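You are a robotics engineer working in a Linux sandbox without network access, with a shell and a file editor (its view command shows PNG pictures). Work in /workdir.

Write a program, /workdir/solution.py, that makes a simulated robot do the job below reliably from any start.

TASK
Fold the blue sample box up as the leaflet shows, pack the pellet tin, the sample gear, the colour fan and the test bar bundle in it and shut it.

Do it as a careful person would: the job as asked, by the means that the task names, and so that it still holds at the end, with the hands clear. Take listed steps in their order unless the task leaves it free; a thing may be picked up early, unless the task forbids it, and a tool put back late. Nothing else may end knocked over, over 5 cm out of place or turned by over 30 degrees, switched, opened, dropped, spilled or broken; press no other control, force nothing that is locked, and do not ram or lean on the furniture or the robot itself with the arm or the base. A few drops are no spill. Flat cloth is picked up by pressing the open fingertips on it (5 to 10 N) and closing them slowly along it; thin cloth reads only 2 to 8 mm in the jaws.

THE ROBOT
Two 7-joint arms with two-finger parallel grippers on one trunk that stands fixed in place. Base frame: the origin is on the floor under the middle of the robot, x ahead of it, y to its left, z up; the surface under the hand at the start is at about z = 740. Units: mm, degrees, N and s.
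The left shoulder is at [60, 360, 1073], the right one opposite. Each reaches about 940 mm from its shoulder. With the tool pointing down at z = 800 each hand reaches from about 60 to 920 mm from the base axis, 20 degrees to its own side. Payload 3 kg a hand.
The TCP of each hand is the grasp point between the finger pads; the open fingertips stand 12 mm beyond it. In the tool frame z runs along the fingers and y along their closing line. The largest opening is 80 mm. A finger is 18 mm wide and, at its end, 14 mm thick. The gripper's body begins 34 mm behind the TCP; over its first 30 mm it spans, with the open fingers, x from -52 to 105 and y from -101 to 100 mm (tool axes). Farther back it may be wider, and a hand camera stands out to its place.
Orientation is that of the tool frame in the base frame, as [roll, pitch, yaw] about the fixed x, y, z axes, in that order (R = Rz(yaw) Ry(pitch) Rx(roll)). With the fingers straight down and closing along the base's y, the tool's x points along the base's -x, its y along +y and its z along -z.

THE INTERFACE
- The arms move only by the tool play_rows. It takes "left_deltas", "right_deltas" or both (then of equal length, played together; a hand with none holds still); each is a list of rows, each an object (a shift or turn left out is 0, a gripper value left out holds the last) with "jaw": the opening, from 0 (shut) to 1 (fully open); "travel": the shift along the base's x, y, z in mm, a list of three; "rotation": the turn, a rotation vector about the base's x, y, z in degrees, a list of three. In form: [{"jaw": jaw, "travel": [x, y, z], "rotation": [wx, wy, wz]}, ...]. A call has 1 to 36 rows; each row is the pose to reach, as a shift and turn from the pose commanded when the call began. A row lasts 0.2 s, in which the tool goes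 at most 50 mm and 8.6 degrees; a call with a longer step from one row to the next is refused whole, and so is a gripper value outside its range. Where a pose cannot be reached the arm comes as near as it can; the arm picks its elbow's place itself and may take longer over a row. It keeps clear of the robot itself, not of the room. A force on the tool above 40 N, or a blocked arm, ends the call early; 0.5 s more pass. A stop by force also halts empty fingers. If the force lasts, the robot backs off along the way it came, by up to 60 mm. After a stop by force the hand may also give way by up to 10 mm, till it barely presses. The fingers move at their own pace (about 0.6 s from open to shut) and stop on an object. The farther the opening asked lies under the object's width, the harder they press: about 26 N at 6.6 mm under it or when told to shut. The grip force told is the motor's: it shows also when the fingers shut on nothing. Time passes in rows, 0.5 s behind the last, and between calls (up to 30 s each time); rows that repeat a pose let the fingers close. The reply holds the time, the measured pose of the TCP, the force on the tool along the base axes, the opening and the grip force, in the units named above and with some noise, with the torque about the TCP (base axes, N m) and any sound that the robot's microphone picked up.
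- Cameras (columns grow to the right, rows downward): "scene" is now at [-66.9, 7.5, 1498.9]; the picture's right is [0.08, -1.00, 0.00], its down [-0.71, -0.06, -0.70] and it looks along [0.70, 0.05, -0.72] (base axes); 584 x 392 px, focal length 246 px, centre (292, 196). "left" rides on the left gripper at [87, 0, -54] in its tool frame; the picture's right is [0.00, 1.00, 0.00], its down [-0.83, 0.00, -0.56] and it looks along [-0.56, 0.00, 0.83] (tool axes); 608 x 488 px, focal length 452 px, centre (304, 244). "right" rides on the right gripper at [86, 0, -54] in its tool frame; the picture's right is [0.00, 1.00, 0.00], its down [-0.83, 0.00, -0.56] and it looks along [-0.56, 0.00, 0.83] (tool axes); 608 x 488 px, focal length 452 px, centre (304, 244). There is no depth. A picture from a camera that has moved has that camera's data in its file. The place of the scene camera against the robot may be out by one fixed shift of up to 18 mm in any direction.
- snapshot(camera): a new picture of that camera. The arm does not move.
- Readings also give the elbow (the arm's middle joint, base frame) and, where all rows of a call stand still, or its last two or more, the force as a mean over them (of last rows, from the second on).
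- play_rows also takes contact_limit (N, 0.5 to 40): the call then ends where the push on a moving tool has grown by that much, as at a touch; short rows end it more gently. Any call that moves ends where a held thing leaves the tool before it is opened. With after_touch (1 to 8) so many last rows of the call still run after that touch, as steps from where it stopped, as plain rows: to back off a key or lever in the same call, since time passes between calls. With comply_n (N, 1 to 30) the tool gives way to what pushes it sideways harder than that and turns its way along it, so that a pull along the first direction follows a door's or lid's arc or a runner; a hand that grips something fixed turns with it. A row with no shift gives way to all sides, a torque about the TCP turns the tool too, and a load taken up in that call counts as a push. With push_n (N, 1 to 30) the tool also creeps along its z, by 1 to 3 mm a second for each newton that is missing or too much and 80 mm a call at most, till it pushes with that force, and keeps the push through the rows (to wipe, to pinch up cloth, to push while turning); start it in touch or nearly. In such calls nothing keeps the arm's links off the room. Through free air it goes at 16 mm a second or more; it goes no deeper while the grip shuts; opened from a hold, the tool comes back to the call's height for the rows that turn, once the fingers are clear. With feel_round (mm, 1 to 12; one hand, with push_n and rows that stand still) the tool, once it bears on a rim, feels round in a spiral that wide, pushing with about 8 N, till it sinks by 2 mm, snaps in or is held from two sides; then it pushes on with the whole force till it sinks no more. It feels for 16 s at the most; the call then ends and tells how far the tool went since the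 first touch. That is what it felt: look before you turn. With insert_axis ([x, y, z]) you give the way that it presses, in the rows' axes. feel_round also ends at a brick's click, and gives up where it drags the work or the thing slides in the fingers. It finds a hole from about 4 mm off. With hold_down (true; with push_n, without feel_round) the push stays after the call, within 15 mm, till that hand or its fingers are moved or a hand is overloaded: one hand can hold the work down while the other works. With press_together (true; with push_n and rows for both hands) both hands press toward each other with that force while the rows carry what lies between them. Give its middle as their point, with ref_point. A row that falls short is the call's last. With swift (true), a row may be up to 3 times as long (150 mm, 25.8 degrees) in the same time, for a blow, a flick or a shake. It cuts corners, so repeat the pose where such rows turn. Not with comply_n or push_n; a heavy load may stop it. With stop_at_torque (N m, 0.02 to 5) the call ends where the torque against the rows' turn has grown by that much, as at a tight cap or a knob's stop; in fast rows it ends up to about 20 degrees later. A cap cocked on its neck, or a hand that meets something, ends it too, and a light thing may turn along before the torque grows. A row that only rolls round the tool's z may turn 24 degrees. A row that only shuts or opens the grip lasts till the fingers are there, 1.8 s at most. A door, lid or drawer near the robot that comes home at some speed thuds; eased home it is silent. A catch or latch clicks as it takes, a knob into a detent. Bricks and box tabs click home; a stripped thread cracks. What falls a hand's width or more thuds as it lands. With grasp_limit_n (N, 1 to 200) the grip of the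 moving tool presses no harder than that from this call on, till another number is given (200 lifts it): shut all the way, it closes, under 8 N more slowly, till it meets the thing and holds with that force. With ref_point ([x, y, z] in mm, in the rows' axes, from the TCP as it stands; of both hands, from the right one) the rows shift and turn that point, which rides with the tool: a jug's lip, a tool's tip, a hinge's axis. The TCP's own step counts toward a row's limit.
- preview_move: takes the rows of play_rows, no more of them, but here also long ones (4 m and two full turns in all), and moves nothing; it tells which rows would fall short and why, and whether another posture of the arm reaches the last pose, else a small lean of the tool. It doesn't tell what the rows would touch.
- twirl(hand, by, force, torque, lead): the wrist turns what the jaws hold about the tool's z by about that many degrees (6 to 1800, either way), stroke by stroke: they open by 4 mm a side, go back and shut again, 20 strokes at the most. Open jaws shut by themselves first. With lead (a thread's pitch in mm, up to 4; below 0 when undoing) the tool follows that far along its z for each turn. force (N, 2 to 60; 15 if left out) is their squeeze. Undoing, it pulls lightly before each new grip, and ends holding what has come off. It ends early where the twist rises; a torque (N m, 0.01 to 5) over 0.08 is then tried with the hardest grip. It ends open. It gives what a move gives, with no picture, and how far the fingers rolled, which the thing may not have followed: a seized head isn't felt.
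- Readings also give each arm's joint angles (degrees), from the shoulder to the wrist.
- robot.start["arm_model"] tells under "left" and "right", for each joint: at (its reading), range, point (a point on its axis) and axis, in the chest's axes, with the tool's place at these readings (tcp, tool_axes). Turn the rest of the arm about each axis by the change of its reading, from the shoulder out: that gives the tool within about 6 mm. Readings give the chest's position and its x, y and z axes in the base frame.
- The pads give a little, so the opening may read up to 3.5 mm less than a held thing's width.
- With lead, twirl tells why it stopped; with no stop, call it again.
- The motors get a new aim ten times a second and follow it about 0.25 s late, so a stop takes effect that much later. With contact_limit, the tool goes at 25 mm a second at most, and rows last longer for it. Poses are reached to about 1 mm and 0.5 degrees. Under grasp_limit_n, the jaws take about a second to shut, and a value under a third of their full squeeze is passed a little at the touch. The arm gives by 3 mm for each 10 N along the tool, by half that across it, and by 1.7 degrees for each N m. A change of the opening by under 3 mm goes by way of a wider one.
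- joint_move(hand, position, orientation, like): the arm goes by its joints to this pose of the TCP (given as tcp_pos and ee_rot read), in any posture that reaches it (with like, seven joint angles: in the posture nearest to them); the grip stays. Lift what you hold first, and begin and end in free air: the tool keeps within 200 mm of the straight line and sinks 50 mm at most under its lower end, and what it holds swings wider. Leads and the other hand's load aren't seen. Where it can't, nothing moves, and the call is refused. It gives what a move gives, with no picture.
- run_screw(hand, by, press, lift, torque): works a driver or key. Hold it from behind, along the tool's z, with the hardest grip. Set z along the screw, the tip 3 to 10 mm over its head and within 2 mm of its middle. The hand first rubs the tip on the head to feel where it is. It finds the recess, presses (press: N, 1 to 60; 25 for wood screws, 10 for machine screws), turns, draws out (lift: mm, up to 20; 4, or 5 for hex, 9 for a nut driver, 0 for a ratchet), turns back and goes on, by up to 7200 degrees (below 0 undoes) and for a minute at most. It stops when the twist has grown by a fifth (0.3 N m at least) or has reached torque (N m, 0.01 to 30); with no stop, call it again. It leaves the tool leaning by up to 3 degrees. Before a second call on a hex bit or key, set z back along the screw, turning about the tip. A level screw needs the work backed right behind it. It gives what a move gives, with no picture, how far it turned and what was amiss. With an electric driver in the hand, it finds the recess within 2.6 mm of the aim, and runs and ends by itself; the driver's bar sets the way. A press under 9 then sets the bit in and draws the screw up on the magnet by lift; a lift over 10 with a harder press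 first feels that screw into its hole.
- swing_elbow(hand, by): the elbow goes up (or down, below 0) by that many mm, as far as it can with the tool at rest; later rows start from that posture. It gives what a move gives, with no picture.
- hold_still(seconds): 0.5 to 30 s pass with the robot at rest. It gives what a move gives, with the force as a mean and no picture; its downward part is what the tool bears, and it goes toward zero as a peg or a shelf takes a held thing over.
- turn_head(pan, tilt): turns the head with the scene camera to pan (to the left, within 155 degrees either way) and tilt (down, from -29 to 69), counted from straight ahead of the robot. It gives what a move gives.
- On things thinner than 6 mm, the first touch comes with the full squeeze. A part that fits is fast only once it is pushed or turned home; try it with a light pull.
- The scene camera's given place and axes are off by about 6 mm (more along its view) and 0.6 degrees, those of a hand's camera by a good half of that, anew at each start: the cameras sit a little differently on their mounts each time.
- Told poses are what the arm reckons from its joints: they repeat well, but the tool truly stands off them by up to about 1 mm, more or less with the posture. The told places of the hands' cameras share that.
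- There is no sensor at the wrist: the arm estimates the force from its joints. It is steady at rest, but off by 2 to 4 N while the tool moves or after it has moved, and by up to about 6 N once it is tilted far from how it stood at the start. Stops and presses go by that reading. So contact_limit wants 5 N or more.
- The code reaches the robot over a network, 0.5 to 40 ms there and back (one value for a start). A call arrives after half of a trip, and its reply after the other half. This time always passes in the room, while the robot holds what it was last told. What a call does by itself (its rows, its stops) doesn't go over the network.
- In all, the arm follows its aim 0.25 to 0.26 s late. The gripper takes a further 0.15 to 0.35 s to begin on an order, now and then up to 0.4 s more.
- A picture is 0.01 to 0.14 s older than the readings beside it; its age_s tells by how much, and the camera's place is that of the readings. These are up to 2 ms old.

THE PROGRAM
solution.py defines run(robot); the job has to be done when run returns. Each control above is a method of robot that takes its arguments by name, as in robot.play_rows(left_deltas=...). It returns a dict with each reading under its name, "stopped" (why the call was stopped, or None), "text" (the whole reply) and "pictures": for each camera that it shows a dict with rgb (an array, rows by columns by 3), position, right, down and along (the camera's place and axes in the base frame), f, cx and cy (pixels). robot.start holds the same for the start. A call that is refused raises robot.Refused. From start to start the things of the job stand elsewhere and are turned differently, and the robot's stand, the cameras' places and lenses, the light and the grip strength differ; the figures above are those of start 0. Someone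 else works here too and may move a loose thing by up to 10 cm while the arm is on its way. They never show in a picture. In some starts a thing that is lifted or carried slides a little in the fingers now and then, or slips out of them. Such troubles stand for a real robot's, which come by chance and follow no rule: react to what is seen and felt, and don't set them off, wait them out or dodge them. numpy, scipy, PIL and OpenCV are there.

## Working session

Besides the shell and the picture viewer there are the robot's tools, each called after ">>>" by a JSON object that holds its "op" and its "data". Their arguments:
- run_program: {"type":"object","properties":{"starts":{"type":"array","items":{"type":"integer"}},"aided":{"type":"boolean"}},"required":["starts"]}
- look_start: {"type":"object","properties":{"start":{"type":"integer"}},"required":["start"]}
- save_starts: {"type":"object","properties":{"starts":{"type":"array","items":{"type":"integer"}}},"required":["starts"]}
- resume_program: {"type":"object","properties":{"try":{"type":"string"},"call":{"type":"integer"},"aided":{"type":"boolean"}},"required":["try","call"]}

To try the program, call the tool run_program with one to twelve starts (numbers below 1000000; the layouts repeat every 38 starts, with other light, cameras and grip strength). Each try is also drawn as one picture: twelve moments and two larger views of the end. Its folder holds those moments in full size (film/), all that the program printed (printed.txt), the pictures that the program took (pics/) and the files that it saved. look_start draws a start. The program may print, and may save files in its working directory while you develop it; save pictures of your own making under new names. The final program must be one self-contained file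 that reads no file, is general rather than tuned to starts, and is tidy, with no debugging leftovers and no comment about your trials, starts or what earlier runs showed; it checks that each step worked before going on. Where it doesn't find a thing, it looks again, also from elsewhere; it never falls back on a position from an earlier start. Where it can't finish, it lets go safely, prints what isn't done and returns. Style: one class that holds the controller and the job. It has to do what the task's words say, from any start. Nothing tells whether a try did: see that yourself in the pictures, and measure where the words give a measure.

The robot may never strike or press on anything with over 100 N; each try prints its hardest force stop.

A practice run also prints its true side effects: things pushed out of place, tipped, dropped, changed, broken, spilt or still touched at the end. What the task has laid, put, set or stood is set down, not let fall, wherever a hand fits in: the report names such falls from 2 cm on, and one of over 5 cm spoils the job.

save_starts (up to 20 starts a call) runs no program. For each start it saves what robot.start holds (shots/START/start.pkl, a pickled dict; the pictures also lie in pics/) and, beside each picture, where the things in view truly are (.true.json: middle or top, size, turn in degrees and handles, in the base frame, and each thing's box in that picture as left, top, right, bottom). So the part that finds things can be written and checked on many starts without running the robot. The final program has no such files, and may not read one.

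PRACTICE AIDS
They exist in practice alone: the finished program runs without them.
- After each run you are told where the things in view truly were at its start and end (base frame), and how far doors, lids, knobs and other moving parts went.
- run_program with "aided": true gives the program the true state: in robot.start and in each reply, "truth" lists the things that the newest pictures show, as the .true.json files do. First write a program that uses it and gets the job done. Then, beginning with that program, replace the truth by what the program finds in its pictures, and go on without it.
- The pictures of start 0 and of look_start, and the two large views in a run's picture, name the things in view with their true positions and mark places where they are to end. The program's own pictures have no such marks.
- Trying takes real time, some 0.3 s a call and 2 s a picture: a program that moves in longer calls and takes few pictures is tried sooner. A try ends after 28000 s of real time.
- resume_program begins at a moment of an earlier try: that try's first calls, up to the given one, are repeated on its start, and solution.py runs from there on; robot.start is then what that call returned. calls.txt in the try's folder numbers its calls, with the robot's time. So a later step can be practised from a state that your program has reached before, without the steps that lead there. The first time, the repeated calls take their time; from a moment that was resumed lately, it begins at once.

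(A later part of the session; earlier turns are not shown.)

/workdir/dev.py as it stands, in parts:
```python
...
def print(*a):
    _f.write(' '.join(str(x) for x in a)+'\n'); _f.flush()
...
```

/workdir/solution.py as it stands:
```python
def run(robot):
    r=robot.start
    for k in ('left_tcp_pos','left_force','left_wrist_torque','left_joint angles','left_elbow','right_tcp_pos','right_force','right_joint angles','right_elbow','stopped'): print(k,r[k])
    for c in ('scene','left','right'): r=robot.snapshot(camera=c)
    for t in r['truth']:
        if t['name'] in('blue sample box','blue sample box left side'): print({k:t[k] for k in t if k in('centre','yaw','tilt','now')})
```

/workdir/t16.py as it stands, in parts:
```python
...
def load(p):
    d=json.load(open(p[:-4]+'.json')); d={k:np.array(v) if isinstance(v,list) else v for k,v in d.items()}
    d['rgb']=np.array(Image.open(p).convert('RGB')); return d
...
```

>>> {"op": "resume_program", "data": {"try": "092_start145", "call": 98, "aided": true}}

```text
start 145: the program ran to its end; ended at 158 s after 3 calls; force stops 1, the hardest at 40 N; side effects: sb box is still touched; sb box left side is still touched; picture: runs/094_start145/film.png
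truly, at the start (base frame, mm): blue sample box middle [667.0, -35.0, 741.0], turned 31.0 degrees; pellet tin middle [617.0, -287.0, 749.0], turned 4.0 degrees; blue sample box inside top [666.0, -34.0, 743.0], turned 31.0 degrees; sample gear middle [486.0, -230.0, 748.0], turned 148.0 degrees; colour fan middle [555.0, 403.0, 748.0], turned -134.0 degrees; test bar bundle middle [671.0, 375.0, 748.0], turned -102.0 degrees; blue sample box lid flap middle [503.0, 241.0, 741.0], turned to 0.0 degrees (shut 90.0, open 0.0); blue sample box lid middle [555.0, 153.0, 741.0], turned to 0.0 degrees (shut 90.0, open 0.0); blue sample box right lid wing middle [645.0, 211.0, 741.0], turned to 0.0 degrees (shut 90.0, open 0.0); blue sample box left front ear middle [624.0, -192.0, 741.0], turned to -0.0 degrees (shut 90.0, open 0.0); blue sample box left side middle [567.0, -95.0, 741.0], turned to 0.0 degrees (shut 90.0, open 0.0); blue sample box left lid wing middle [462.0, 101.0, 741.0], turned to 0.0 degrees (shut 90.0, open 0.0); blue sample box back wall middle [610.0, 61.0, 741.0], turned to -0.0 degrees (shut 90.0, open 0.0); blue sample box left back ear middle [510.0, 1.0, 741.0], turned to 0.0 degrees (shut 90.0, open 0.0); blue sample box right back ear middle [711.0, 121.0, 741.0], turned to 0.0 degrees (shut 90.0, open 0.0); blue sample box front wall middle [725.0, -132.0, 741.0], turned to -0.0 degrees (shut 90.0, open 0.0)
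truly, at the end (base frame, mm): blue sample box middle [569.0, 4.0, 742.0], turned 6.0 degrees; blue sample box inside top [569.0, 6.0, 744.0], turned 6.0 degrees; sample gear middle [497.0, -334.0, 748.0], turned 147.0 degrees; colour fan middle [560.0, 544.0, 748.0], turned -133.0 degrees; test bar bundle middle [678.0, 461.0, 748.0], turned -103.0 degrees; blue sample box left side middle [466.0, -7.0, 766.0], turned to 62.0 degrees (shut 90.0, open 0.0); blue sample box left front ear middle [478.0, -119.0, 765.0], turned to 0.1 degrees (shut 90.0, open 0.0); blue sample box back wall middle [557.0, 116.0, 742.0], turned to 0.0 degrees (shut 90.0, open 0.0); blue sample box front wall middle [581.0, -107.0, 742.0], turned to 0.0 degrees (shut 90.0, open 0.0); blue sample box right back ear middle [673.0, 128.0, 742.0], turned to 0.1 degrees (shut 90.0, open 0.0); blue sample box left back ear middle [454.0, 104.0, 765.0], turned to 0.2 degrees (shut 90.0, open 0.0); blue sample box lid middle [545.0, 222.0, 742.0], turned to 0.0 degrees (shut 90.0, open 0.0); blue sample box right lid wing middle [651.0, 237.0, 742.0], turned to 0.2 degrees (shut 90.0, open 0.0); blue sample box left lid wing middle [438.0, 214.0, 743.0], turned to 0.1 degrees (shut 90.0, open 0.0); blue sample box lid flap middle [534.0, 324.0, 742.0], turned to 0.0 degrees (shut 90.0, open 0.0); leaflet middle [942.0, 56.0, 873.0], turned -83.0 degrees
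truly, parts that move: blue sample box lid flap turns from 90 (shut) to 0 (open) degrees: 0 at the start, 0 to 0 on the way, 0 at the end; blue sample box lid turns from 90 (shut) to 0 (open) degrees: 0 at the start, -0.1 to 0.1 on the way, 0 at the end; blue sample box right lid wing turns from 90 (shut) to 0 (open) degrees: 0 at the start, 0 to 0.2 on the way, 0.2 at the end; blue sample box left front ear turns from 90 (shut) to 0 (open) degrees: -0 at the start, -0 to 0.1 on the way, 0.1 at the end; blue sample box left side turns from 90 (shut) to 0 (open) degrees: 0 at the start, 0 to 62.2 on the way, 62 at the end; blue sample box left lid wing turns from 90 (shut) to 0 (open) degrees: 0 at the start, 0 to 0.1 on the way, 0.1 at the end; blue sample box back wall turns from 90 (shut) to 0 (open) degrees: -0 at the start, -0 to 0.1 on the way, 0 at the end; blue sample box left back ear turns from 90 (shut) to 0 (open) degrees: 0 at the start, 0 to 0.2 on the way, 0.2 at the end
left_tcp_pos [601.3, 14.1, 758.1]
left_force [-2.5, -0.9, 5.4]
left_wrist_torque [0.31, -0.36, 0.12]
left_joint angles [6.2, 58.1, 29.8, 82.8, -14.0, 64.8, 40.6]
left_elbow [360.0, 286.0, 1179.1]
right_tcp_pos [449.9, -52.2, 785.0]
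right_force [-0.1, 0.6, -0.6]
right_joint angles [67.7, 30.4, -35.3, 135.5, -79.4, -4.0, 115.0]
right_elbow [187.1, -176.0, 1311.0]
stopped stopped in row 11 (left hand): the force on the tool passed its limit at 40 N (the readings are from after the stop); the commanded pose is now the measured one
{'centre': [569.0, 4.0, 742.0], 'yaw': 6.0, 'tilt': 0}
{'centre': [466.0, -7.0, 766.0], 'now': 62.0}
```

```bash
cd /workdir && cp final_092.py solution.py && md5sum solution.py
```

```text
21ef63e9220cff5c35764c0be31b9e7a  solution.py
```

>>> {"op": "run_program", "data": {"starts": [157,158,159,160,161,163,164,165,166,167,168,171]}}

```text
start 157: the program ran to its end; ended at 875 s after 401 calls; force stops 0; side effects: none; picture: runs/095_start157/film.png
truly, at the start (base frame, mm): blue sample box middle [676.0, 49.0, 741.0], turned 12.0 degrees; pellet tin middle [772.0, -245.0, 749.0], turned -164.0 degrees; blue sample box inside top [675.0, 51.0, 743.0], turned 12.0 degrees; sample gear middle [666.0, -222.0, 748.0], turned 27.0 degrees; colour fan middle [768.0, 486.0, 748.0], turned 109.0 degrees; test bar bundle middle [836.0, 597.0, 748.0], turned 138.0 degrees; blue sample box left lid wing middle [525.0, 245.0, 741.0], turned to 0.0 degrees (shut 90.0, open 0.0); blue sample box inner wall middle [711.0, -117.0, 741.0], turned to -0.0 degrees (shut 90.0, open 0.0); blue sample box wall top middle [705.0, -89.0, 741.0], turned to -0.0 degrees (shut 90.0, open 0.0); blue sample box lid flap middle [609.0, 364.0, 741.0], turned to 0.0 degrees (shut 90.0, open 0.0); blue sample box front wall middle [699.0, -60.0, 741.0], turned to -0.0 degrees (shut 90.0, open 0.0); blue sample box left front ear middle [584.0, -85.0, 741.0], turned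 to -0.0 degrees (shut 90.0, open 0.0); blue sample box lid middle [630.0, 264.0, 741.0], turned to 0.0 degrees (shut 90.0, open 0.0); blue sample box left back ear middle [538.0, 135.0, 741.0], turned to 0.0 degrees (shut 90.0, open 0.0); blue sample box right front ear middle [813.0, -37.0, 741.0], turned to -0.0 degrees (shut 90.0, open 0.0); blue sample box back wall middle [652.0, 159.0, 741.0], turned to -0.0 degrees (shut 90.0, open 0.0)
truly, at the end (base frame, mm): blue sample box middle [600.0, 11.0, 741.0], turned 2.0 degrees
truly, parts that move: blue sample box left lid wing turns from 90 (shut) to 0 (open) degrees: 0 at the start, -0.2 to 161.5 on the way, 96.1 at the end; blue sample box inner wall turns from 90 (shut) to 0 (open) degrees: -0 at the start, -0 to 113.8 on the way, 91.3 at the end; blue sample box wall top turns from 90 (shut) to 0 (open) degrees: -0 at the start, -0.1 to 99.4 on the way, 87.9 at the end; blue sample box lid flap turns from 90 (shut) to 0 (open) degrees: 0 at the start, -0.5 to 103.9 on the way, 85.1 at the end; blue sample box front wall turns from 90 (shut) to 0 (open) degrees: -0 at the start, -0 to 90.5 on the way, 89.4 at the end; blue sample box left front ear turns from 90 (shut) to 0 (open) degrees: -0 at the start, -51.8 to 155.8 on the way, 89.6 at the end; blue sample box lid turns from 90 (shut) to 0 (open) degrees: 0 at the start, -2.5 to 94.6 on the way, 94.6 at the end; blue sample box left back ear turns from 90 (shut) to 0 (open) degrees: 0 at the start, -56.5 to 158.5 on the way, 89.7 at the end
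The box is folded, packed and shut.

start 158: the program ran to its end; ended at 900 s after 409 calls; force stops 0; side effects: none; picture: runs/095_start158/film.png
truly, at the start (base frame, mm): blue sample box middle [547.0, -63.0, 741.0], turned 3.0 degrees; pellet tin middle [521.0, -315.0, 749.0], turned 54.0 degrees; blue sample box inside top [547.0, -61.0, 743.0], turned 3.0 degrees; sample gear middle [773.0, -352.0, 748.0], turned 128.0 degrees; colour fan middle [566.0, 366.0, 748.0], turned -92.0 degrees; test bar bundle middle [706.0, 271.0, 748.0], turned -68.0 degrees; blue sample box lid flap middle [531.0, 259.0, 741.0], turned to 0.0 degrees (shut 90.0, open 0.0); blue sample box wall top middle [554.0, -204.0, 741.0], turned to -0.0 degrees (shut 90.0, open 0.0); blue sample box inner wall middle [555.0, -232.0, 741.0], turned to -0.0 degrees (shut 90.0, open 0.0); blue sample box front wall middle [553.0, -175.0, 741.0], turned to -0.0 degrees (shut 90.0, open 0.0); blue sample box lid middle [536.0, 156.0, 741.0], turned to 0.0 degrees (shut 90.0, open 0.0); blue sample box right lid wing middle [643.0, 165.0, 741.0], turned to 0.0 degrees (shut 90.0, open 0.0); blue sample box right front ear middle [669.0, -169.0, 741.0], turned to -0.0 degrees (shut 90.0, open 0.0); blue sample box left front ear middle [436.0, -181.0, 741.0], turned to -0.0 degrees (shut 90.0, open 0.0); blue sample box left lid wing middle [429.0, 154.0, 741.0], turned to 0.0 degrees (shut 90.0, open 0.0); blue sample box back wall middle [541.0, 49.0, 741.0], turned to -0.0 degrees (shut 90.0, open 0.0)
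truly, at the end (base frame, mm): blue sample box middle [553.0, 12.0, 741.0], turned 1.0 degrees
truly, parts that move: blue sample box lid flap turns from 90 (shut) to 0 (open) degrees: 0 at the start, -0.4 to 102.7 on the way, 85.2 at the end; blue sample box wall top turns from 90 (shut) to 0 (open) degrees: -0 at the start, -0.1 to 97.2 on the way, 88.6 at the end; blue sample box inner wall turns from 90 (shut) to 0 (open) degrees: -0 at the start, -2.1 to 108.3 on the way, 90.6 at the end; blue sample box front wall turns from 90 (shut) to 0 (open) degrees: -0 at the start, -0 to 90.9 on the way, 89.4 at the end; blue sample box lid turns from 90 (shut) to 0 (open) degrees: 0 at the start, -2.5 to 94.6 on the way, 94.6 at the end; blue sample box right lid wing turns from 90 (shut) to 0 (open) degrees: 0 at the start, 0 to 162.3 on the way, 96.6 at the end; blue sample box right front ear turns from 90 (shut) to 0 (open) degrees: -0 at the start, -55.3 to 156.9 on the way, 89.6 at the end; blue sample box left front ear turns from 90 (shut) to 0 (open) degrees: -0 at the start, -52.5 to 155.6 on the way, 89.6 at the end
Interrupted: stopped in row 11 (left hand): the held thing left the tool; the commanded pose is now the measured one
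The box is folded, packed and shut.

start 159: the program ran to its end; ended at 900 s after 401 calls; force stops 0; side effects: none; picture: runs/095_start159/film.png
truly, at the start (base frame, mm): blue sample box middle [620.0, -88.0, 741.0], turned 1.0 degrees; pellet tin middle [487.0, -382.0, 749.0], turned -44.0 degrees; blue sample box inside top [620.0, -86.0, 743.0], turned 1.0 degrees; sample gear middle [640.0, -356.0, 748.0], turned -96.0 degrees; colour fan middle [443.0, 110.0, 748.0], turned 88.0 degrees; test bar bundle middle [722.0, 321.0, 748.0], turned 169.0 degrees; blue sample box left front ear middle [505.0, -202.0, 741.0], turned to -0.0 degrees (shut 90.0, open 0.0); blue sample box inner wall middle [623.0, -257.0, 741.0], turned to -0.0 degrees (shut 90.0, open 0.0); blue sample box wall top middle [623.0, -229.0, 741.0], turned to -0.0 degrees (shut 90.0, open 0.0); blue sample box front wall middle [622.0, -200.0, 741.0], turned to -0.0 degrees (shut 90.0, open 0.0); blue sample box lid middle [617.0, 132.0, 741.0], turned to 0.0 degrees (shut 90.0, open 0.0); blue sample box left lid wing middle [510.0, 133.0, 741.0], turned to 0.0 degrees (shut 90.0, open 0.0); blue sample box lid flap middle [615.0, 234.0, 741.0], turned to 0.0 degrees (shut 90.0, open 0.0); blue sample box left side middle [503.0, -90.0, 741.0], turned to 0.0 degrees (shut 90.0, open 0.0); blue sample box back wall middle [618.0, 25.0, 741.0], turned to -0.0 degrees (shut 90.0, open 0.0); blue sample box right lid wing middle [723.0, 137.0, 741.0], turned to 0.0 degrees (shut 90.0, open 0.0)
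truly, at the end (base frame, mm): blue sample box middle [530.0, 10.0, 741.0], turned 1.0 degrees; pellet tin middle [496.0, 50.0, 752.0], turned 12.0 degrees; blue sample box inside top [530.0, 12.0, 743.0], turned 1.0 degrees; sample gear middle [494.0, -19.0, 751.0], turned -38.0 degrees; colour fan middle [562.0, -16.0, 751.0], turned -179.0 degrees; test bar bundle middle [687.0, 45.0, 749.0], turned 167.0 degrees; blue sample box lid flap middle [523.0, 263.0, 894.0], turned to 58.9 degrees (shut 90.0, open 0.0); blue sample box left lid wing middle [440.0, 189.0, 841.0], turned to 96.3 degrees (shut 90.0, open 0.0)
truly, parts that move: blue sample box left front ear turns from 90 (shut) to 0 (open) degrees: -0 at the start, -52.9 to 156.8 on the way, 89.6 at the end; blue sample box inner wall turns from 90 (shut) to 0 (open) degrees: -0 at the start, -1.7 to 114.5 on the way, 91.3 at the end; blue sample box wall top turns from 90 (shut) to 0 (open) degrees: -0 at the start, -0.1 to 95.6 on the way, 87.9 at the end; blue sample box front wall turns from 90 (shut) to 0 (open) degrees: -0 at the start, -0.1 to 90.9 on the way, 89.4 at the end; blue sample box lid turns from 90 (shut) to 0 (open) degrees: 0 at the start, -2.5 to 13.8 on the way, -0.5 at the end; blue sample box left lid wing turns from 90 (shut) to 0 (open) degrees: 0 at the start, 0 to 161.6 on the way, 96.3 at the end; blue sample box lid flap turns from 90 (shut) to 0 (open) degrees: 0 at the start, -1 to 103.5 on the way, 58.9 at the end; blue sample box left side turns from 90 (shut) to 0 (open) degrees: 0 at the start, 0 to 154.3 on the way, 89.1 at the end
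Interrupted: stopped in row 31 (right hand): the held thing left the tool; the commanded pose is now the measured one
Interrupted: stopped in row 34 (left hand): the held thing left the tool; the commanded pose is now the measured one
Interrupted: out of reach
Interrupted: out of reach
Interrupted: out of reach
Interrupted: out of reach
Stopped: packing the test bar bundle didn't work. Not done: packing the test bar bundle, packing what is missing, shutting the lid.

start 160: the program ran to its end; ended at 946 s after 440 calls; force stops 0; side effects: none; picture: runs/095_start160/film.png
truly, at the start (base frame, mm): blue sample box middle [711.0, -86.0, 741.0], turned 26.0 degrees; pellet tin middle [655.0, -440.0, 749.0], turned -33.0 degrees; blue sample box inside top [710.0, -84.0, 743.0], turned 26.0 degrees; sample gear middle [520.0, -111.0, 748.0], turned 172.0 degrees; colour fan middle [563.0, 302.0, 748.0], turned 101.0 degrees; test bar bundle middle [704.0, 340.0, 748.0], turned -67.0 degrees; blue sample box lid flap middle [570.0, 204.0, 741.0], turned to 0.0 degrees (shut 90.0, open 0.0); blue sample box left front ear middle [655.0, -238.0, 741.0], turned to -0.0 degrees (shut 90.0, open 0.0); blue sample box lid middle [615.0, 112.0, 741.0], turned to 0.0 degrees (shut 90.0, open 0.0); blue sample box right lid wing middle [709.0, 161.0, 741.0], turned to 0.0 degrees (shut 90.0, open 0.0); blue sample box left lid wing middle [517.0, 68.0, 741.0], turned to 0.0 degrees (shut 90.0, open 0.0); blue sample box left side middle [605.0, -137.0, 741.0], turned to 0.0 degrees (shut 90.0, open 0.0); blue sample box wall top middle [772.0, -213.0, 741.0], turned to -0.0 degrees (shut 90.0, open 0.0); blue sample box inner wall middle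 [785.0, -238.0, 741.0], turned to 0.0 degrees (shut 90.0, open 0.0); blue sample box front wall middle [760.0, -187.0, 741.0], turned to -0.0 degrees (shut 90.0, open 0.0); blue sample box back wall middle [662.0, 15.0, 741.0], turned to -0.0 degrees (shut 90.0, open 0.0)
truly, at the end (base frame, mm): 
truly, parts that move: blue sample box lid flap turns from 90 (shut) to 0 (open) degrees: 0 at the start, -0.3 to 103.7 on the way, 85.1 at the end; blue sample box left front ear turns from 90 (shut) to 0 (open) degrees: -0 at the start, -53 to 156.9 on the way, 89.6 at the end; blue sample box lid turns from 90 (shut) to 0 (open) degrees: 0 at the start, -2.7 to 94.6 on the way, 94.6 at the end; blue sample box right lid wing turns from 90 (shut) to 0 (open) degrees: 0 at the start, -0.1 to 161.2 on the way, 95.6 at the end; blue sample box left lid wing turns from 90 (shut) to 0 (open) degrees: 0 at the start, -1 to 162 on the way, 96.3 at the end; blue sample box left side turns from 90 (shut) to 0 (open) degrees: 0 at the start, -0.5 to 154.4 on the way, 90.2 at the end; blue sample box wall top turns from 90 (shut) to 0 (open) degrees: -0 at the start, -0.1 to 99.2 on the way, 88.9 at the end; blue sample box inner wall turns from 90 (shut) to 0 (open) degrees: 0 at the start, 0 to 109.4 on the way, 90.3 at the end
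Interrupted: stopped in row 36 (left hand): the held thing left the tool; the commanded pose is now the measured one
The box is folded, packed and shut.

start 161: the program ran to its end; ended at 930 s after 432 calls; force stops 0; side effects: none; picture: runs/095_start161/film.png
truly, at the start (base frame, mm): blue sample box middle [683.0, -86.0, 741.0], turned 24.0 degrees; pellet tin middle [716.0, -361.0, 749.0], turned -139.0 degrees; blue sample box inside top [683.0, -85.0, 743.0], turned 24.0 degrees; sample gear middle [566.0, -323.0, 748.0], turned -53.0 degrees; colour fan middle [649.0, 307.0, 748.0], turned 152.0 degrees; test bar bundle middle [795.0, 356.0, 748.0], turned -128.0 degrees; blue sample box lid flap middle [552.0, 207.0, 741.0], turned to 0.0 degrees (shut 90.0, open 0.0); blue sample box right lid wing middle [690.0, 161.0, 741.0], turned to 0.0 degrees (shut 90.0, open 0.0); blue sample box lid middle [594.0, 114.0, 741.0], turned to 0.0 degrees (shut 90.0, open 0.0); blue sample box left lid wing middle [495.0, 73.0, 741.0], turned to 0.0 degrees (shut 90.0, open 0.0); blue sample box right back ear middle [744.0, 64.0, 741.0], turned to 0.0 degrees (shut 90.0, open 0.0); blue sample box back wall middle [637.0, 16.0, 741.0], turned to 0.0 degrees (shut 90.0, open 0.0); blue sample box left front ear middle [623.0, -237.0, 741.0], turned to -0.0 degrees (shut 90.0, open 0.0); blue sample box left side middle [576.0, -134.0, 741.0], turned to -0.0 degrees (shut 90.0, open 0.0); blue sample box left back ear middle [531.0, -32.0, 741.0], turned to 0.0 degrees (shut 90.0, open 0.0); blue sample box right side middle [790.0, -38.0, 741.0], turned to 0.0 degrees (shut 90.0, open 0.0)
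truly, at the end (base frame, mm): blue sample box middle [595.0, 8.0, 741.0], turned 3.0 degrees
truly, parts that move: blue sample box lid flap turns from 90 (shut) to 0 (open) degrees: 0 at the start, -0.3 to 102.6 on the way, 85.2 at the end; blue sample box right lid wing turns from 90 (shut) to 0 (open) degrees: 0 at the start, -0.1 to 160.8 on the way, 95.4 at the end; blue sample box lid turns from 90 (shut) to 0 (open) degrees: 0 at the start, -2.5 to 94.6 on the way, 94.6 at the end; blue sample box left lid wing turns from 90 (shut) to 0 (open) degrees: 0 at the start, -1.4 to 163.9 on the way, 97.6 at the end; blue sample box right back ear turns from 90 (shut) to 0 (open) degrees: 0 at the start, -54.7 to 159.4 on the way, 90 at the end; blue sample box back wall turns from 90 (shut) to 0 (open) degrees: 0 at the start, -1.6 to 90.6 on the way, 87.7 at the end; blue sample box left front ear turns from 90 (shut) to 0 (open) degrees: -0 at the start, -53.4 to 155.7 on the way, 89.6 at the end; blue sample box left side turns from 90 (shut) to 0 (open) degrees: -0 at the start, -0.5 to 154.5 on the way, 89.7 at the end
Interrupted: stopped in row 35 (right hand): the held thing left the tool; the commanded pose is now the measured one
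Interrupted: stopped in row 17 (right hand): the held thing left the tool; the commanded pose is now the measured one
The box is folded, packed and shut.

start 163: the program ran to its end; ended at 873 s after 388 calls; force stops 0; side effects: none; picture: runs/095_start163/film.png
truly, at the start (base frame, mm): blue sample box middle [584.0, 9.0, 741.0], turned 31.0 degrees; pellet tin middle [445.0, -248.0, 749.0], turned 164.0 degrees; blue sample box inside top [583.0, 10.0, 743.0], turned 31.0 degrees; sample gear middle [767.0, -270.0, 748.0], turned 157.0 degrees; colour fan middle [509.0, 440.0, 748.0], turned -145.0 degrees; test bar bundle middle [769.0, 454.0, 748.0], turned -90.0 degrees; blue sample box left front ear middle [541.0, -148.0, 741.0], turned to -0.0 degrees (shut 90.0, open 0.0); blue sample box right lid wing middle [562.0, 255.0, 741.0], turned to 0.0 degrees (shut 90.0, open 0.0); blue sample box inner wall middle [671.0, -137.0, 741.0], turned to 0.0 degrees (shut 90.0, open 0.0); blue sample box wall top middle [656.0, -112.0, 741.0], turned to -0.0 degrees (shut 90.0, open 0.0); blue sample box front wall middle [641.0, -88.0, 741.0], turned to -0.0 degrees (shut 90.0, open 0.0); blue sample box left side middle [483.0, -51.0, 741.0], turned to -0.0 degrees (shut 90.0, open 0.0); blue sample box lid flap middle [419.0, 285.0, 741.0], turned to 0.0 degrees (shut 90.0, open 0.0); blue sample box lid middle [472.0, 197.0, 741.0], turned to 0.0 degrees (shut 90.0, open 0.0); blue sample box right back ear middle [627.0, 165.0, 741.0], turned to 0.0 degrees (shut 90.0, open 0.0); blue sample box back wall middle [527.0, 105.0, 741.0], turned to 0.0 degrees (shut 90.0, open 0.0)
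truly, at the end (base frame, mm): blue sample box middle [553.0, 6.0, 741.0], turned 2.0 degrees
truly, parts that move: blue sample box left front ear turns from 90 (shut) to 0 (open) degrees: -0 at the start, -52.8 to 156.4 on the way, 89.6 at the end; blue sample box right lid wing turns from 90 (shut) to 0 (open) degrees: 0 at the start, -0.1 to 162.2 on the way, 96.4 at the end; blue sample box inner wall turns from 90 (shut) to 0 (open) degrees: 0 at the start, 0 to 109.8 on the way, 90.9 at the end; blue sample box wall top turns from 90 (shut) to 0 (open) degrees: -0 at the start, -0.1 to 98.5 on the way, 88.4 at the end; blue sample box front wall turns from 90 (shut) to 0 (open) degrees: -0 at the start, -0 to 90.5 on the way, 89.4 at the end; blue sample box left side turns from 90 (shut) to 0 (open) degrees: -0 at the start, -0 to 154.5 on the way, 89.7 at the end; blue sample box lid flap turns from 90 (shut) to 0 (open) degrees: 0 at the start, -1 to 104.4 on the way, 85.1 at the end; blue sample box lid turns from 90 (shut) to 0 (open) degrees: 0 at the start, -2.5 to 94.6 on the way, 94.6 at the end
The box is folded, packed and shut.

start 164: the program ran to its end; ended at 889 s after 409 calls; force stops 0; side effects: none; picture: runs/095_start164/film.png
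truly, at the start (base frame, mm): blue sample box middle [558.0, 20.0, 741.0], turned 7.0 degrees; pellet tin middle [603.0, -330.0, 749.0], turned -19.0 degrees; blue sample box inside top [558.0, 22.0, 743.0], turned 7.0 degrees; sample gear middle [857.0, -205.0, 748.0], turned -154.0 degrees; colour fan middle [733.0, 462.0, 748.0], turned 65.0 degrees; test bar bundle middle [495.0, 426.0, 748.0], turned -66.0 degrees; blue sample box inner wall middle [579.0, -148.0, 741.0], turned to -0.0 degrees (shut 90.0, open 0.0); blue sample box left front ear middle [456.0, -105.0, 741.0], turned to -0.0 degrees (shut 90.0, open 0.0); blue sample box wall top middle [575.0, -120.0, 741.0], turned to -0.0 degrees (shut 90.0, open 0.0); blue sample box front wall middle [572.0, -91.0, 741.0], turned to -0.0 degrees (shut 90.0, open 0.0); blue sample box left side middle [442.0, 6.0, 741.0], turned to 0.0 degrees (shut 90.0, open 0.0); blue sample box right front ear middle [688.0, -77.0, 741.0], turned to -0.0 degrees (shut 90.0, open 0.0); blue sample box lid middle [532.0, 238.0, 741.0], turned to 0.0 degrees (shut 90.0, open 0.0); blue sample box lid flap middle [519.0, 340.0, 741.0], turned to 0.0 degrees (shut 90.0, open 0.0); blue sample box left lid wing middle [425.0, 229.0, 741.0], turned to 0.0 degrees (shut 90.0, open 0.0); blue sample box right lid wing middle [637.0, 254.0, 741.0], turned to 0.0 degrees (shut 90.0, open 0.0)
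truly, at the end (base frame, mm): blue sample box middle [548.0, 9.0, 741.0], turned 2.0 degrees; blue sample box inside top [548.0, 11.0, 743.0], turned 2.0 degrees
truly, parts that move: blue sample box inner wall turns from 90 (shut) to 0 (open) degrees: -0 at the start, -0 to 114.6 on the way, 92.4 at the end; blue sample box left front ear turns from 90 (shut) to 0 (open) degrees: -0 at the start, -52 to 157.3 on the way, 89.6 at the end; blue sample box wall top turns from 90 (shut) to 0 (open) degrees: -0 at the start, -0.1 to 99.4 on the way, 86.8 at the end; blue sample box front wall turns from 90 (shut) to 0 (open) degrees: -0 at the start, -0 to 90.5 on the way, 89.4 at the end; blue sample box left side turns from 90 (shut) to 0 (open) degrees: 0 at the start, 0 to 154.1 on the way, 89.6 at the end; blue sample box right front ear turns from 90 (shut) to 0 (open) degrees: -0 at the start, -55.2 to 153.9 on the way, 89.6 at the end; blue sample box lid turns from 90 (shut) to 0 (open) degrees: 0 at the start, -2.5 to 94.6 on the way, 94.6 at the end; blue sample box lid flap turns from 90 (shut) to 0 (open) degrees: 0 at the start, -0.4 to 105 on the way, 85.1 at the end
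Interrupted: the pellet tin wasn't where it had been seen
The box is folded, packed and shut.

start 165: the program ran to its end; ended at 865 s after 387 calls; force stops 0; side effects: none; picture: runs/095_start165/film.png
truly, at the start (base frame, mm): blue sample box middle [609.0, 19.0, 741.0], turned 31.0 degrees; pellet tin middle [525.0, -381.0, 749.0], turned -41.0 degrees; blue sample box inside top [608.0, 20.0, 743.0], turned 31.0 degrees; sample gear middle [740.0, -362.0, 748.0], turned 49.0 degrees; colour fan middle [589.0, 464.0, 748.0], turned -166.0 degrees; test bar bundle middle [612.0, 362.0, 748.0], turned -153.0 degrees; blue sample box right lid wing middle [587.0, 265.0, 741.0], turned to 0.0 degrees (shut 90.0, open 0.0); blue sample box right back ear middle [652.0, 175.0, 741.0], turned to 0.0 degrees (shut 90.0, open 0.0); blue sample box lid middle [497.0, 207.0, 741.0], turned to 0.0 degrees (shut 90.0, open 0.0); blue sample box left front ear middle [565.0, -138.0, 741.0], turned to -0.0 degrees (shut 90.0, open 0.0); blue sample box lid flap middle [444.0, 295.0, 741.0], turned to 0.0 degrees (shut 90.0, open 0.0); blue sample box back wall middle [551.0, 115.0, 741.0], turned to -0.0 degrees (shut 90.0, open 0.0); blue sample box left side middle [508.0, -41.0, 741.0], turned to 0.0 degrees (shut 90.0, open 0.0); blue sample box wall top middle [681.0, -103.0, 741.0], turned to -0.0 degrees (shut 90.0, open 0.0); blue sample box front wall middle [666.0, -78.0, 741.0], turned to -0.0 degrees (shut 90.0, open 0.0); blue sample box inner wall middle [695.0, -127.0, 741.0], turned to 0.0 degrees (shut 90.0, open 0.0)
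truly, at the end (base frame, mm): blue sample box middle [560.0, 12.0, 741.0], turned 3.0 degrees
truly, parts that move: blue sample box right lid wing turns from 90 (shut) to 0 (open) degrees: 0 at the start, -0.1 to 162 on the way, 96.3 at the end; blue sample box right back ear turns from 90 (shut) to 0 (open) degrees: 0 at the start, -54.4 to 159.5 on the way, 89.5 at the end; blue sample box lid turns from 90 (shut) to 0 (open) degrees: 0 at the start, -2.5 to 94.6 on the way, 94.6 at the end; blue sample box left front ear turns from 90 (shut) to 0 (open) degrees: -0 at the start, -52.9 to 156.7 on the way, 89.6 at the end; blue sample box lid flap turns from 90 (shut) to 0 (open) degrees: 0 at the start, -0.2 to 104.8 on the way, 85.1 at the end; blue sample box back wall turns from 90 (shut) to 0 (open) degrees: -0 at the start, -1.5 to 90.6 on the way, 87.7 at the end; blue sample box left side turns from 90 (shut) to 0 (open) degrees: 0 at the start, 0 to 154.4 on the way, 89.6 at the end; blue sample box wall top turns from 90 (shut) to 0 (open) degrees: -0 at the start, -0 to 98.7 on the way, 88.9 at the end
The box is folded, packed and shut.

start 166: the program ran to its end; ended at 845 s after 379 calls; force stops 0; side effects: none; picture: runs/095_start166/film.png
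truly, at the start (base frame, mm): blue sample box middle [561.0, 29.0, 741.0], turned 16.0 degrees; pellet tin middle [517.0, -250.0, 749.0], turned -165.0 degrees; blue sample box inside top [561.0, 31.0, 743.0], turned 16.0 degrees; sample gear middle [679.0, -344.0, 748.0], turned 34.0 degrees; colour fan middle [806.0, 263.0, 748.0], turned 31.0 degrees; test bar bundle middle [708.0, 330.0, 748.0], turned 22.0 degrees; blue sample box inner wall middle [608.0, -134.0, 741.0], turned to 0.0 degrees (shut 90.0, open 0.0); blue sample box wall top middle [600.0, -107.0, 741.0], turned to -0.0 degrees (shut 90.0, open 0.0); blue sample box front wall middle [592.0, -79.0, 741.0], turned to -0.0 degrees (shut 90.0, open 0.0); blue sample box left front ear middle [480.0, -112.0, 741.0], turned to -0.0 degrees (shut 90.0, open 0.0); blue sample box right front ear middle [705.0, -46.0, 741.0], turned to -0.0 degrees (shut 90.0, open 0.0); blue sample box right back ear middle [642.0, 169.0, 741.0], turned to 0.0 degrees (shut 90.0, open 0.0); blue sample box right lid wing middle [602.0, 273.0, 741.0], turned to 0.0 degrees (shut 90.0, open 0.0); blue sample box back wall middle [530.0, 137.0, 741.0], turned to -0.0 degrees (shut 90.0, open 0.0); blue sample box lid middle [500.0, 240.0, 741.0], turned to 0.0 degrees (shut 90.0, open 0.0); blue sample box left side middle [449.0, -3.0, 741.0], turned to 0.0 degrees (shut 90.0, open 0.0)
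truly, at the end (base frame, mm): blue sample box middle [553.0, 12.0, 741.0], turned 2.0 degrees; blue sample box inside top [553.0, 13.0, 743.0], turned 2.0 degrees
truly, parts that move: blue sample box inner wall turns from 90 (shut) to 0 (open) degrees: 0 at the start, 0 to 111.2 on the way, 92 at the end; blue sample box wall top turns from 90 (shut) to 0 (open) degrees: -0 at the start, -0.1 to 98.5 on the way, 87.2 at the end; blue sample box front wall turns from 90 (shut) to 0 (open) degrees: -0 at the start, -0 to 90.5 on the way, 89.4 at the end; blue sample box left front ear turns from 90 (shut) to 0 (open) degrees: -0 at the start, -53.1 to 157.2 on the way, 89.6 at the end; blue sample box right front ear turns from 90 (shut) to 0 (open) degrees: -0 at the start, -56.9 to 155.9 on the way, 89.6 at the end; blue sample box right back ear turns from 90 (shut) to 0 (open) degrees: 0 at the start, -55.2 to 158.8 on the way, 89.5 at the end; blue sample box right lid wing turns from 90 (shut) to 0 (open) degrees: 0 at the start, 0 to 162.1 on the way, 96.3 at the end; blue sample box back wall turns from 90 (shut) to 0 (open) degrees: -0 at the start, -1.4 to 90.6 on the way, 87.7 at the end
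The box is folded, packed and shut.

start 167: the program ran to its end; ended at 886 s after 394 calls; force stops 0; side effects: none; picture: runs/095_start167/film.png
truly, at the start (base frame, mm): blue sample box middle [615.0, 31.0, 741.0], turned 10.0 degrees; pellet tin middle [620.0, -359.0, 749.0], turned -129.0 degrees; blue sample box inside top [615.0, 33.0, 743.0], turned 10.0 degrees; sample gear middle [423.0, -176.0, 748.0], turned 40.0 degrees; colour fan middle [458.0, 485.0, 748.0], turned 161.0 degrees; test bar bundle middle [678.0, 521.0, 748.0], turned 92.0 degrees; blue sample box left front ear middle [519.0, -99.0, 741.0], turned to -0.0 degrees (shut 90.0, open 0.0); blue sample box inner wall middle [644.0, -136.0, 741.0], turned to -0.0 degrees (shut 90.0, open 0.0); blue sample box wall top middle [639.0, -108.0, 741.0], turned to -0.0 degrees (shut 90.0, open 0.0); blue sample box front wall middle [634.0, -80.0, 741.0], turned to -0.0 degrees (shut 90.0, open 0.0); blue sample box left side middle [500.0, 12.0, 741.0], turned to 0.0 degrees (shut 90.0, open 0.0); blue sample box lid flap middle [562.0, 348.0, 741.0], turned to 0.0 degrees (shut 90.0, open 0.0); blue sample box lid middle [579.0, 247.0, 741.0], turned to 0.0 degrees (shut 90.0, open 0.0); blue sample box right front ear middle [750.0, -60.0, 741.0], turned to -0.0 degrees (shut 90.0, open 0.0); blue sample box left lid wing middle [473.0, 233.0, 741.0], turned to 0.0 degrees (shut 90.0, open 0.0); blue sample box right lid wing middle [684.0, 268.0, 741.0], turned to 0.0 degrees (shut 90.0, open 0.0)
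truly, at the end (base frame, mm): blue sample box middle [550.0, 11.0, 741.0], turned 1.0 degrees
truly, parts that move: blue sample box left front ear turns from 90 (shut) to 0 (open) degrees: -0 at the start, -53.2 to 156.8 on the way, 89.6 at the end; blue sample box inner wall turns from 90 (shut) to 0 (open) degrees: -0 at the start, -0 to 109 on the way, 90.7 at the end; blue sample box wall top turns from 90 (shut) to 0 (open) degrees: -0 at the start, -0.1 to 98.8 on the way, 88.5 at the end; blue sample box front wall turns from 90 (shut) to 0 (open) degrees: -0 at the start, -0 to 90.5 on the way, 89.4 at the end; blue sample box left side turns from 90 (shut) to 0 (open) degrees: 0 at the start, 0 to 154.6 on the way, 89.7 at the end; blue sample box lid flap turns from 90 (shut) to 0 (open) degrees: 0 at the start, -0.5 to 104.9 on the way, 85.3 at the end; blue sample box lid turns from 90 (shut) to 0 (open) degrees: 0 at the start, -2.5 to 94.5 on the way, 94.5 at the end; blue sample box right front ear turns from 90 (shut) to 0 (open) degrees: -0 at the start, -55 to 156.6 on the way, 89.6 at the end
The box is folded, packed and shut.

start 168: the program ran to its end; ended at 954 s after 425 calls; force stops 0; side effects: none; picture: runs/095_start168/film.png
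truly, at the start (base frame, mm): blue sample box middle [503.0, 162.0, 741.0], turned -6.0 degrees; pellet tin middle [439.0, -263.0, 749.0], turned -120.0 degrees; blue sample box inside top [503.0, 164.0, 743.0], turned -6.0 degrees; sample gear middle [527.0, -122.0, 748.0], turned -50.0 degrees; colour fan middle [692.0, 517.0, 748.0], turned 134.0 degrees; test bar bundle middle [574.0, 603.0, 748.0], turned -99.0 degrees; blue sample box left lid wing middle [421.0, 395.0, 741.0], turned to 0.0 degrees (shut 90.0, open 0.0); blue sample box left back ear middle [399.0, 286.0, 741.0], turned to 0.0 degrees (shut 90.0, open 0.0); blue sample box lid middle [527.0, 380.0, 741.0], turned to 0.0 degrees (shut 90.0, open 0.0); blue sample box back wall middle [515.0, 274.0, 741.0], turned to -0.0 degrees (shut 90.0, open 0.0); blue sample box lid flap middle [539.0, 482.0, 741.0], turned to 0.0 degrees (shut 90.0, open 0.0); blue sample box left side middle [386.0, 175.0, 741.0], turned to 0.0 degrees (shut 90.0, open 0.0); blue sample box right front ear middle [607.0, 37.0, 741.0], turned to -0.0 degrees (shut 90.0, open 0.0); blue sample box wall top middle [487.0, 22.0, 741.0], turned to -0.0 degrees (shut 90.0, open 0.0); blue sample box inner wall middle [484.0, -6.0, 741.0], turned to -0.0 degrees (shut 90.0, open 0.0); blue sample box front wall middle [490.0, 51.0, 741.0], turned to -0.0 degrees (shut 90.0, open 0.0)
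truly, at the end (base frame, mm): blue sample box middle [480.0, 12.0, 741.0], turned 2.0 degrees
truly, parts that move: blue sample box left lid wing turns from 90 (shut) to 0 (open) degrees: 0 at the start, 0 to 162.6 on the way, 96.8 at the end; blue sample box left back ear turns from 90 (shut) to 0 (open) degrees: 0 at the start, -58.6 to 159.2 on the way, 90.5 at the end; blue sample box lid turns from 90 (shut) to 0 (open) degrees: 0 at the start, -2.5 to 94.6 on the way, 94.6 at the end; blue sample box back wall turns from 90 (shut) to 0 (open) degrees: -0 at the start, -0.6 to 90.6 on the way, 87.8 at the end; blue sample box lid flap turns from 90 (shut) to 0 (open) degrees: 0 at the start, -0.3 to 104.4 on the way, 85.2 at the end; blue sample box left side turns from 90 (shut) to 0 (open) degrees: 0 at the start, 0 to 154.7 on the way, 89.7 at the end; blue sample box right front ear turns from 90 (shut) to 0 (open) degrees: -0 at the start, -55.6 to 155.1 on the way, 89.6 at the end; blue sample box wall top turns from 90 (shut) to 0 (open) degrees: -0 at the start, -0 to 97 on the way, 89.3 at the end
The box is folded, packed and shut.

start 171: the program ran to its end; ended at 871 s after 395 calls; force stops 0; side effects: none; picture: runs/095_start171/film.png
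truly, at the start (base frame, mm): blue sample box middle [498.0, -16.0, 741.0], turned 29.0 degrees; pellet tin middle [466.0, -301.0, 749.0], turned 75.0 degrees; blue sample box inside top [497.0, -14.0, 743.0], turned 29.0 degrees; sample gear middle [525.0, -431.0, 748.0], turned 174.0 degrees; colour fan middle [499.0, 355.0, 748.0], turned -42.0 degrees; test bar bundle middle [637.0, 305.0, 748.0], turned 119.0 degrees; blue sample box right back ear middle [546.0, 138.0, 741.0], turned to 0.0 degrees (shut 90.0, open 0.0); blue sample box left front ear middle [450.0, -171.0, 741.0], turned to -0.0 degrees (shut 90.0, open 0.0); blue sample box right lid wing middle [484.0, 231.0, 741.0], turned to 0.0 degrees (shut 90.0, open 0.0); blue sample box inner wall middle [580.0, -164.0, 741.0], turned to 0.0 degrees (shut 90.0, open 0.0); blue sample box right side middle [600.0, 41.0, 741.0], turned to 0.0 degrees (shut 90.0, open 0.0); blue sample box wall top middle [566.0, -139.0, 741.0], turned to -0.0 degrees (shut 90.0, open 0.0); blue sample box back wall middle [443.0, 82.0, 741.0], turned to -0.0 degrees (shut 90.0, open 0.0); blue sample box front wall middle [552.0, -114.0, 741.0], turned to -0.0 degrees (shut 90.0, open 0.0); blue sample box lid middle [392.0, 176.0, 741.0], turned to 0.0 degrees (shut 90.0, open 0.0); blue sample box left side middle [395.0, -73.0, 741.0], turned to 0.0 degrees (shut 90.0, open 0.0)
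truly, at the end (base frame, mm): blue sample box middle [442.0, 10.0, 741.0], turned 4.0 degrees
truly, parts that move: blue sample box right back ear turns from 90 (shut) to 0 (open) degrees: 0 at the start, -55.7 to 158 on the way, 89.9 at the end; blue sample box left front ear turns from 90 (shut) to 0 (open) degrees: -0 at the start, -53.4 to 157.9 on the way, 89.6 at the end; blue sample box right lid wing turns from 90 (shut) to 0 (open) degrees: 0 at the start, -0.1 to 162.5 on the way, 96.7 at the end; blue sample box inner wall turns from 90 (shut) to 0 (open) degrees: 0 at the start, 0 to 107.5 on the way, 89.9 at the end; blue sample box right side turns from 90 (shut) to 0 (open) degrees: 0 at the start, 0 to 154.6 on the way, 90.5 at the end; blue sample box wall top turns from 90 (shut) to 0 (open) degrees: -0 at the start, -0.1 to 99.1 on the way, 89.3 at the end; blue sample box back wall turns from 90 (shut) to 0 (open) degrees: -0 at the start, -0.8 to 90.6 on the way, 87.7 at the end; blue sample box front wall turns from 90 (shut) to 0 (open) degrees: -0 at the start, -0 to 90.5 on the way, 89.4 at the end
The box is folded, packed and shut.
```

```bash
cd /workdir; python - <<'E'
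L=[l.split() for l in open('runs/095_start159/calls.txt')]
print(' '.join(f"{l[0]}@{float(l[1]):.0f}{l[3][0]}" for l in L[-62:]))
import glob,json,numpy as np
for p in sorted(glob.glob('runs/095_start159/pics/*.json'))[-16:]:
    j=json.load(open(p)); print(p.split('/')[-1],np.round(j.get('position',j.get('pos',0))))
E
python - <<'E'
import glob,cv2,numpy as np
P=sorted(glob.glob('/workdir/runs/095_start159/pics/*.png')+glob.glob('/workdir/runs/095_start159/pics/*.jpg'))[-4:]
cv2.imwrite('/workdir/pics/m.png',np.hstack([cv2.resize(cv2.imread(p),(360,288),interpolation=cv2.INTER_AREA) for p in P]))
E
```

```text
340@765p 341@767p 342@768p 343@777p 344@782p 345@783p 346@784p 347@786p 348@786s 349@792p 350@795j 351@795s 352@795s 353@795s 354@800p 355@804p 356@804s 357@807p 358@807s 359@809p 360@809s 361@810p 362@811p 363@813p 364@821p 365@828p 366@829j 367@829s 368@829s 369@829s 370@834p 371@838p 372@839p 373@844p 374@844s 375@844s 376@844s 377@849p 378@853p 379@855p 380@860p 381@861j 382@861s 383@861s 384@861s 385@866p 386@869p 387@870p 388@876p 389@876s 390@876s 391@876s 392@881p 393@885p 394@887p 395@893p 396@894j 397@895j 398@895s 399@895s 400@896s 401@900p
402_left.json [684. 403. 834.]
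409_left.json [ 524.  388. 1036.]
410_right.json [ 537. -227. 1036.]
411_scene.json [ -70.    8. 1495.]
416_left.json [ 523.  386. 1036.]
417_right.json [ 536. -227. 1036.]
418_scene.json [ -70.    8. 1495.]
424_left.json [ 522.  386. 1036.]
425_right.json [ 536. -227. 1036.]
426_scene.json [ -70.    8. 1495.]
431_left.json [ 522.  388. 1036.]
432_right.json [ 536. -227. 1035.]
433_scene.json [ -70.    8. 1495.]
440_left.json [ 523.  386. 1036.]
441_right.json [ 536. -227. 1035.]
442_scene.json [ -70.    8. 1495.]
```

View /workdir/pics/m.png

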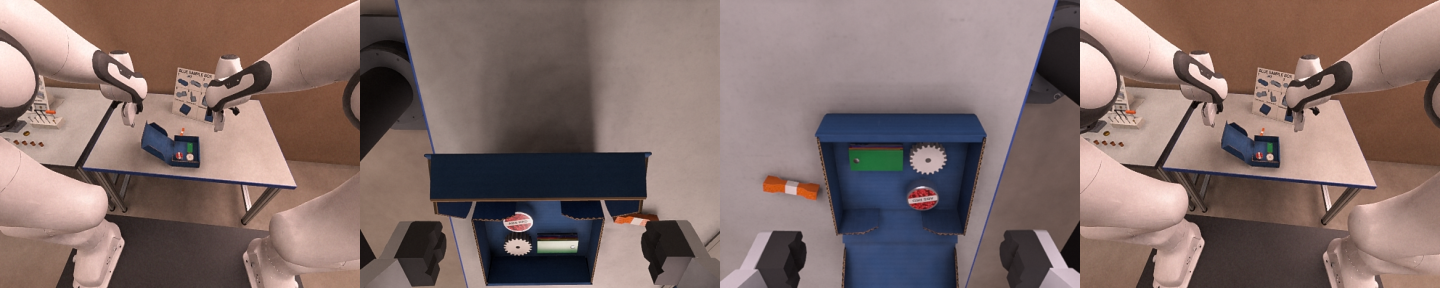

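```bash
cd /workdir && cat > solution.py <<'E'
def run(robot):
    open('t.txt','w').write(robot.start['text'])
E
```

```text
(no output)
```

>>> {"op": "resume_program", "data": {"try": "095_start159", "call": 371}}

```text
start 159: the program ran to its end; ended at 836 s after 0 calls; force stops 0; side effects: sb tin was dropped, not set down; pellet tin was let fall 21 cm into its place; picture: runs/096_start159/film.png
truly, at the start (base frame, mm): blue sample box middle [620.0, -88.0, 741.0], turned 1.0 degrees; pellet tin middle [487.0, -382.0, 749.0], turned -44.0 degrees; blue sample box inside top [620.0, -86.0, 743.0], turned 1.0 degrees; sample gear middle [640.0, -356.0, 748.0], turned -96.0 degrees; colour fan middle [443.0, 110.0, 748.0], turned 88.0 degrees; test bar bundle middle [722.0, 321.0, 748.0], turned 169.0 degrees; blue sample box left front ear middle [505.0, -202.0, 741.0], turned to -0.0 degrees (shut 90.0, open 0.0); blue sample box inner wall middle [623.0, -257.0, 741.0], turned to -0.0 degrees (shut 90.0, open 0.0); blue sample box wall top middle [623.0, -229.0, 741.0], turned to -0.0 degrees (shut 90.0, open 0.0); blue sample box front wall middle [622.0, -200.0, 741.0], turned to -0.0 degrees (shut 90.0, open 0.0); blue sample box lid middle [617.0, 132.0, 741.0], turned to 0.0 degrees (shut 90.0, open 0.0); blue sample box left lid wing middle [510.0, 133.0, 741.0], turned to 0.0 degrees (shut 90.0, open 0.0); blue sample box lid flap middle [615.0, 234.0, 741.0], turned to 0.0 degrees (shut 90.0, open 0.0); blue sample box left side middle [503.0, -90.0, 741.0], turned to 0.0 degrees (shut 90.0, open 0.0); blue sample box back wall middle [618.0, 25.0, 741.0], turned to -0.0 degrees (shut 90.0, open 0.0); blue sample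 box right lid wing middle [723.0, 137.0, 741.0], turned to 0.0 degrees (shut 90.0, open 0.0)
truly, at the end (base frame, mm): blue sample box middle [530.0, 11.0, 741.0], turned 2.0 degrees; pellet tin middle [503.0, -130.0, 749.0], turned 15.0 degrees; blue sample box inside top [530.0, 12.0, 743.0], turned 2.0 degrees; sample gear middle [495.0, -18.0, 751.0], turned -37.0 degrees; colour fan middle [563.0, -16.0, 751.0], turned -179.0 degrees; test bar bundle middle [688.0, 74.0, 748.0], turned -175.0 degrees; blue sample box right lid wing middle [610.0, 193.0, 842.0], turned to 96.7 degrees (shut 90.0, open 0.0); blue sample box right side middle [622.0, 13.0, 767.0], turned to 90.7 degrees (shut 90.0, open 0.0); blue sample box right back ear middle [591.0, 94.0, 767.0], turned to 93.2 degrees (shut 90.0, open 0.0); leaflet middle [922.0, -81.0, 873.0], turned -105.0 degrees; blue sample box lid flap middle [523.0, 260.0, 897.0], turned to 58.7 degrees (shut 90.0, open 0.0); blue sample box lid middle [525.0, 200.0, 825.0], turned to -0.2 degrees (shut 90.0, open 0.0); blue sample box wall top middle [533.0, -73.0, 793.0], turned to 87.9 degrees (shut 90.0, open 0.0); blue sample box inner wall middle [533.0, -69.0, 768.0], turned to 91.3 degrees (shut 90.0, open 0.0); blue sample box back wall middle [527.0, 117.0, 758.0], turned to 39.2 degrees (shut 90.0, open 0.0); blue sample box front wall middle [533.0, -76.0, 767.0], turned to 89.4 degrees (shut 90.0, open 0.0)
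truly, parts that move: blue sample box left front ear turns from 90 (shut) to 0 (open) degrees: -0 at the start, -52.9 to 156.8 on the way, 89.6 at the end; blue sample box inner wall turns from 90 (shut) to 0 (open) degrees: -0 at the start, -1.7 to 114.5 on the way, 91.3 at the end; blue sample box wall top turns from 90 (shut) to 0 (open) degrees: -0 at the start, -0.1 to 95.6 on the way, 87.9 at the end; blue sample box front wall turns from 90 (shut) to 0 (open) degrees: -0 at the start, -0.1 to 90.9 on the way, 89.4 at the end; blue sample box lid turns from 90 (shut) to 0 (open) degrees: 0 at the start, -2.5 to 13.8 on the way, -0.2 at the end; blue sample box left lid wing turns from 90 (shut) to 0 (open) degrees: 0 at the start, 0 to 161.6 on the way, 96.3 at the end; blue sample box lid flap turns from 90 (shut) to 0 (open) degrees: 0 at the start, -1 to 103.5 on the way, 58.7 at the end; blue sample box left side turns from 90 (shut) to 0 (open) degrees: 0 at the start, 0 to 154.3 on the way, 89.1 at the end
```

```bash
cd /workdir && cat runs/096_start159/t.txt | cut -c1-600; cp final_092.py solution.py
```

```text
t: 835.5
left_tcp_pos: [716.3, 44.3, 1031.1]
left_ee_rot: [171.8, -12.4, -177.4]
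left_force: [0.1, 0.7, -1.5]
left_wrist_torque: [-0.04, -0.01, -0.02]
left_gripper_width: 80.0
left_gripper_force: 0.1
left_joint angles: [20.9, 61.6, 18.7, 26.7, -16.9, 107.8, 30.8]
left_elbow: [345.0, 223.1, 1155.3]
left hand out of reach, approached as far as the arm can: row 15 (row 15: the arm is stretched; short by 8.0 mm and 2.0 degrees)
right_tcp_pos: [389.8, -360.9, 1228.8]
right_ee_rot: [179.9, -0.4, 179.7]
right_force: [-1.5, 0.0, 0.1]
right_wrist_torque: [-0.04, -0.32, -0.15]
right_gripper_width: 80.0
right_gripper_force: 0.0
right_joint angles: [-24.2, -42.8, 16.1, 132.2, 10.9, 90.0, -12.1]
right_elbow: [-73.0, -274.9, 1358.9]
left joints allow a turn about the tool's z of: [240.0, -90.0]
chest position: [-0.1, 0.1, 1073.0]
chest axes: [[1.0, -0.0001, 0.0001], [0.0001, 1.0, 0.0], [-0.0001, 0.0, 1.0]]
head pan, tilt: [5.0, 48.1]
```

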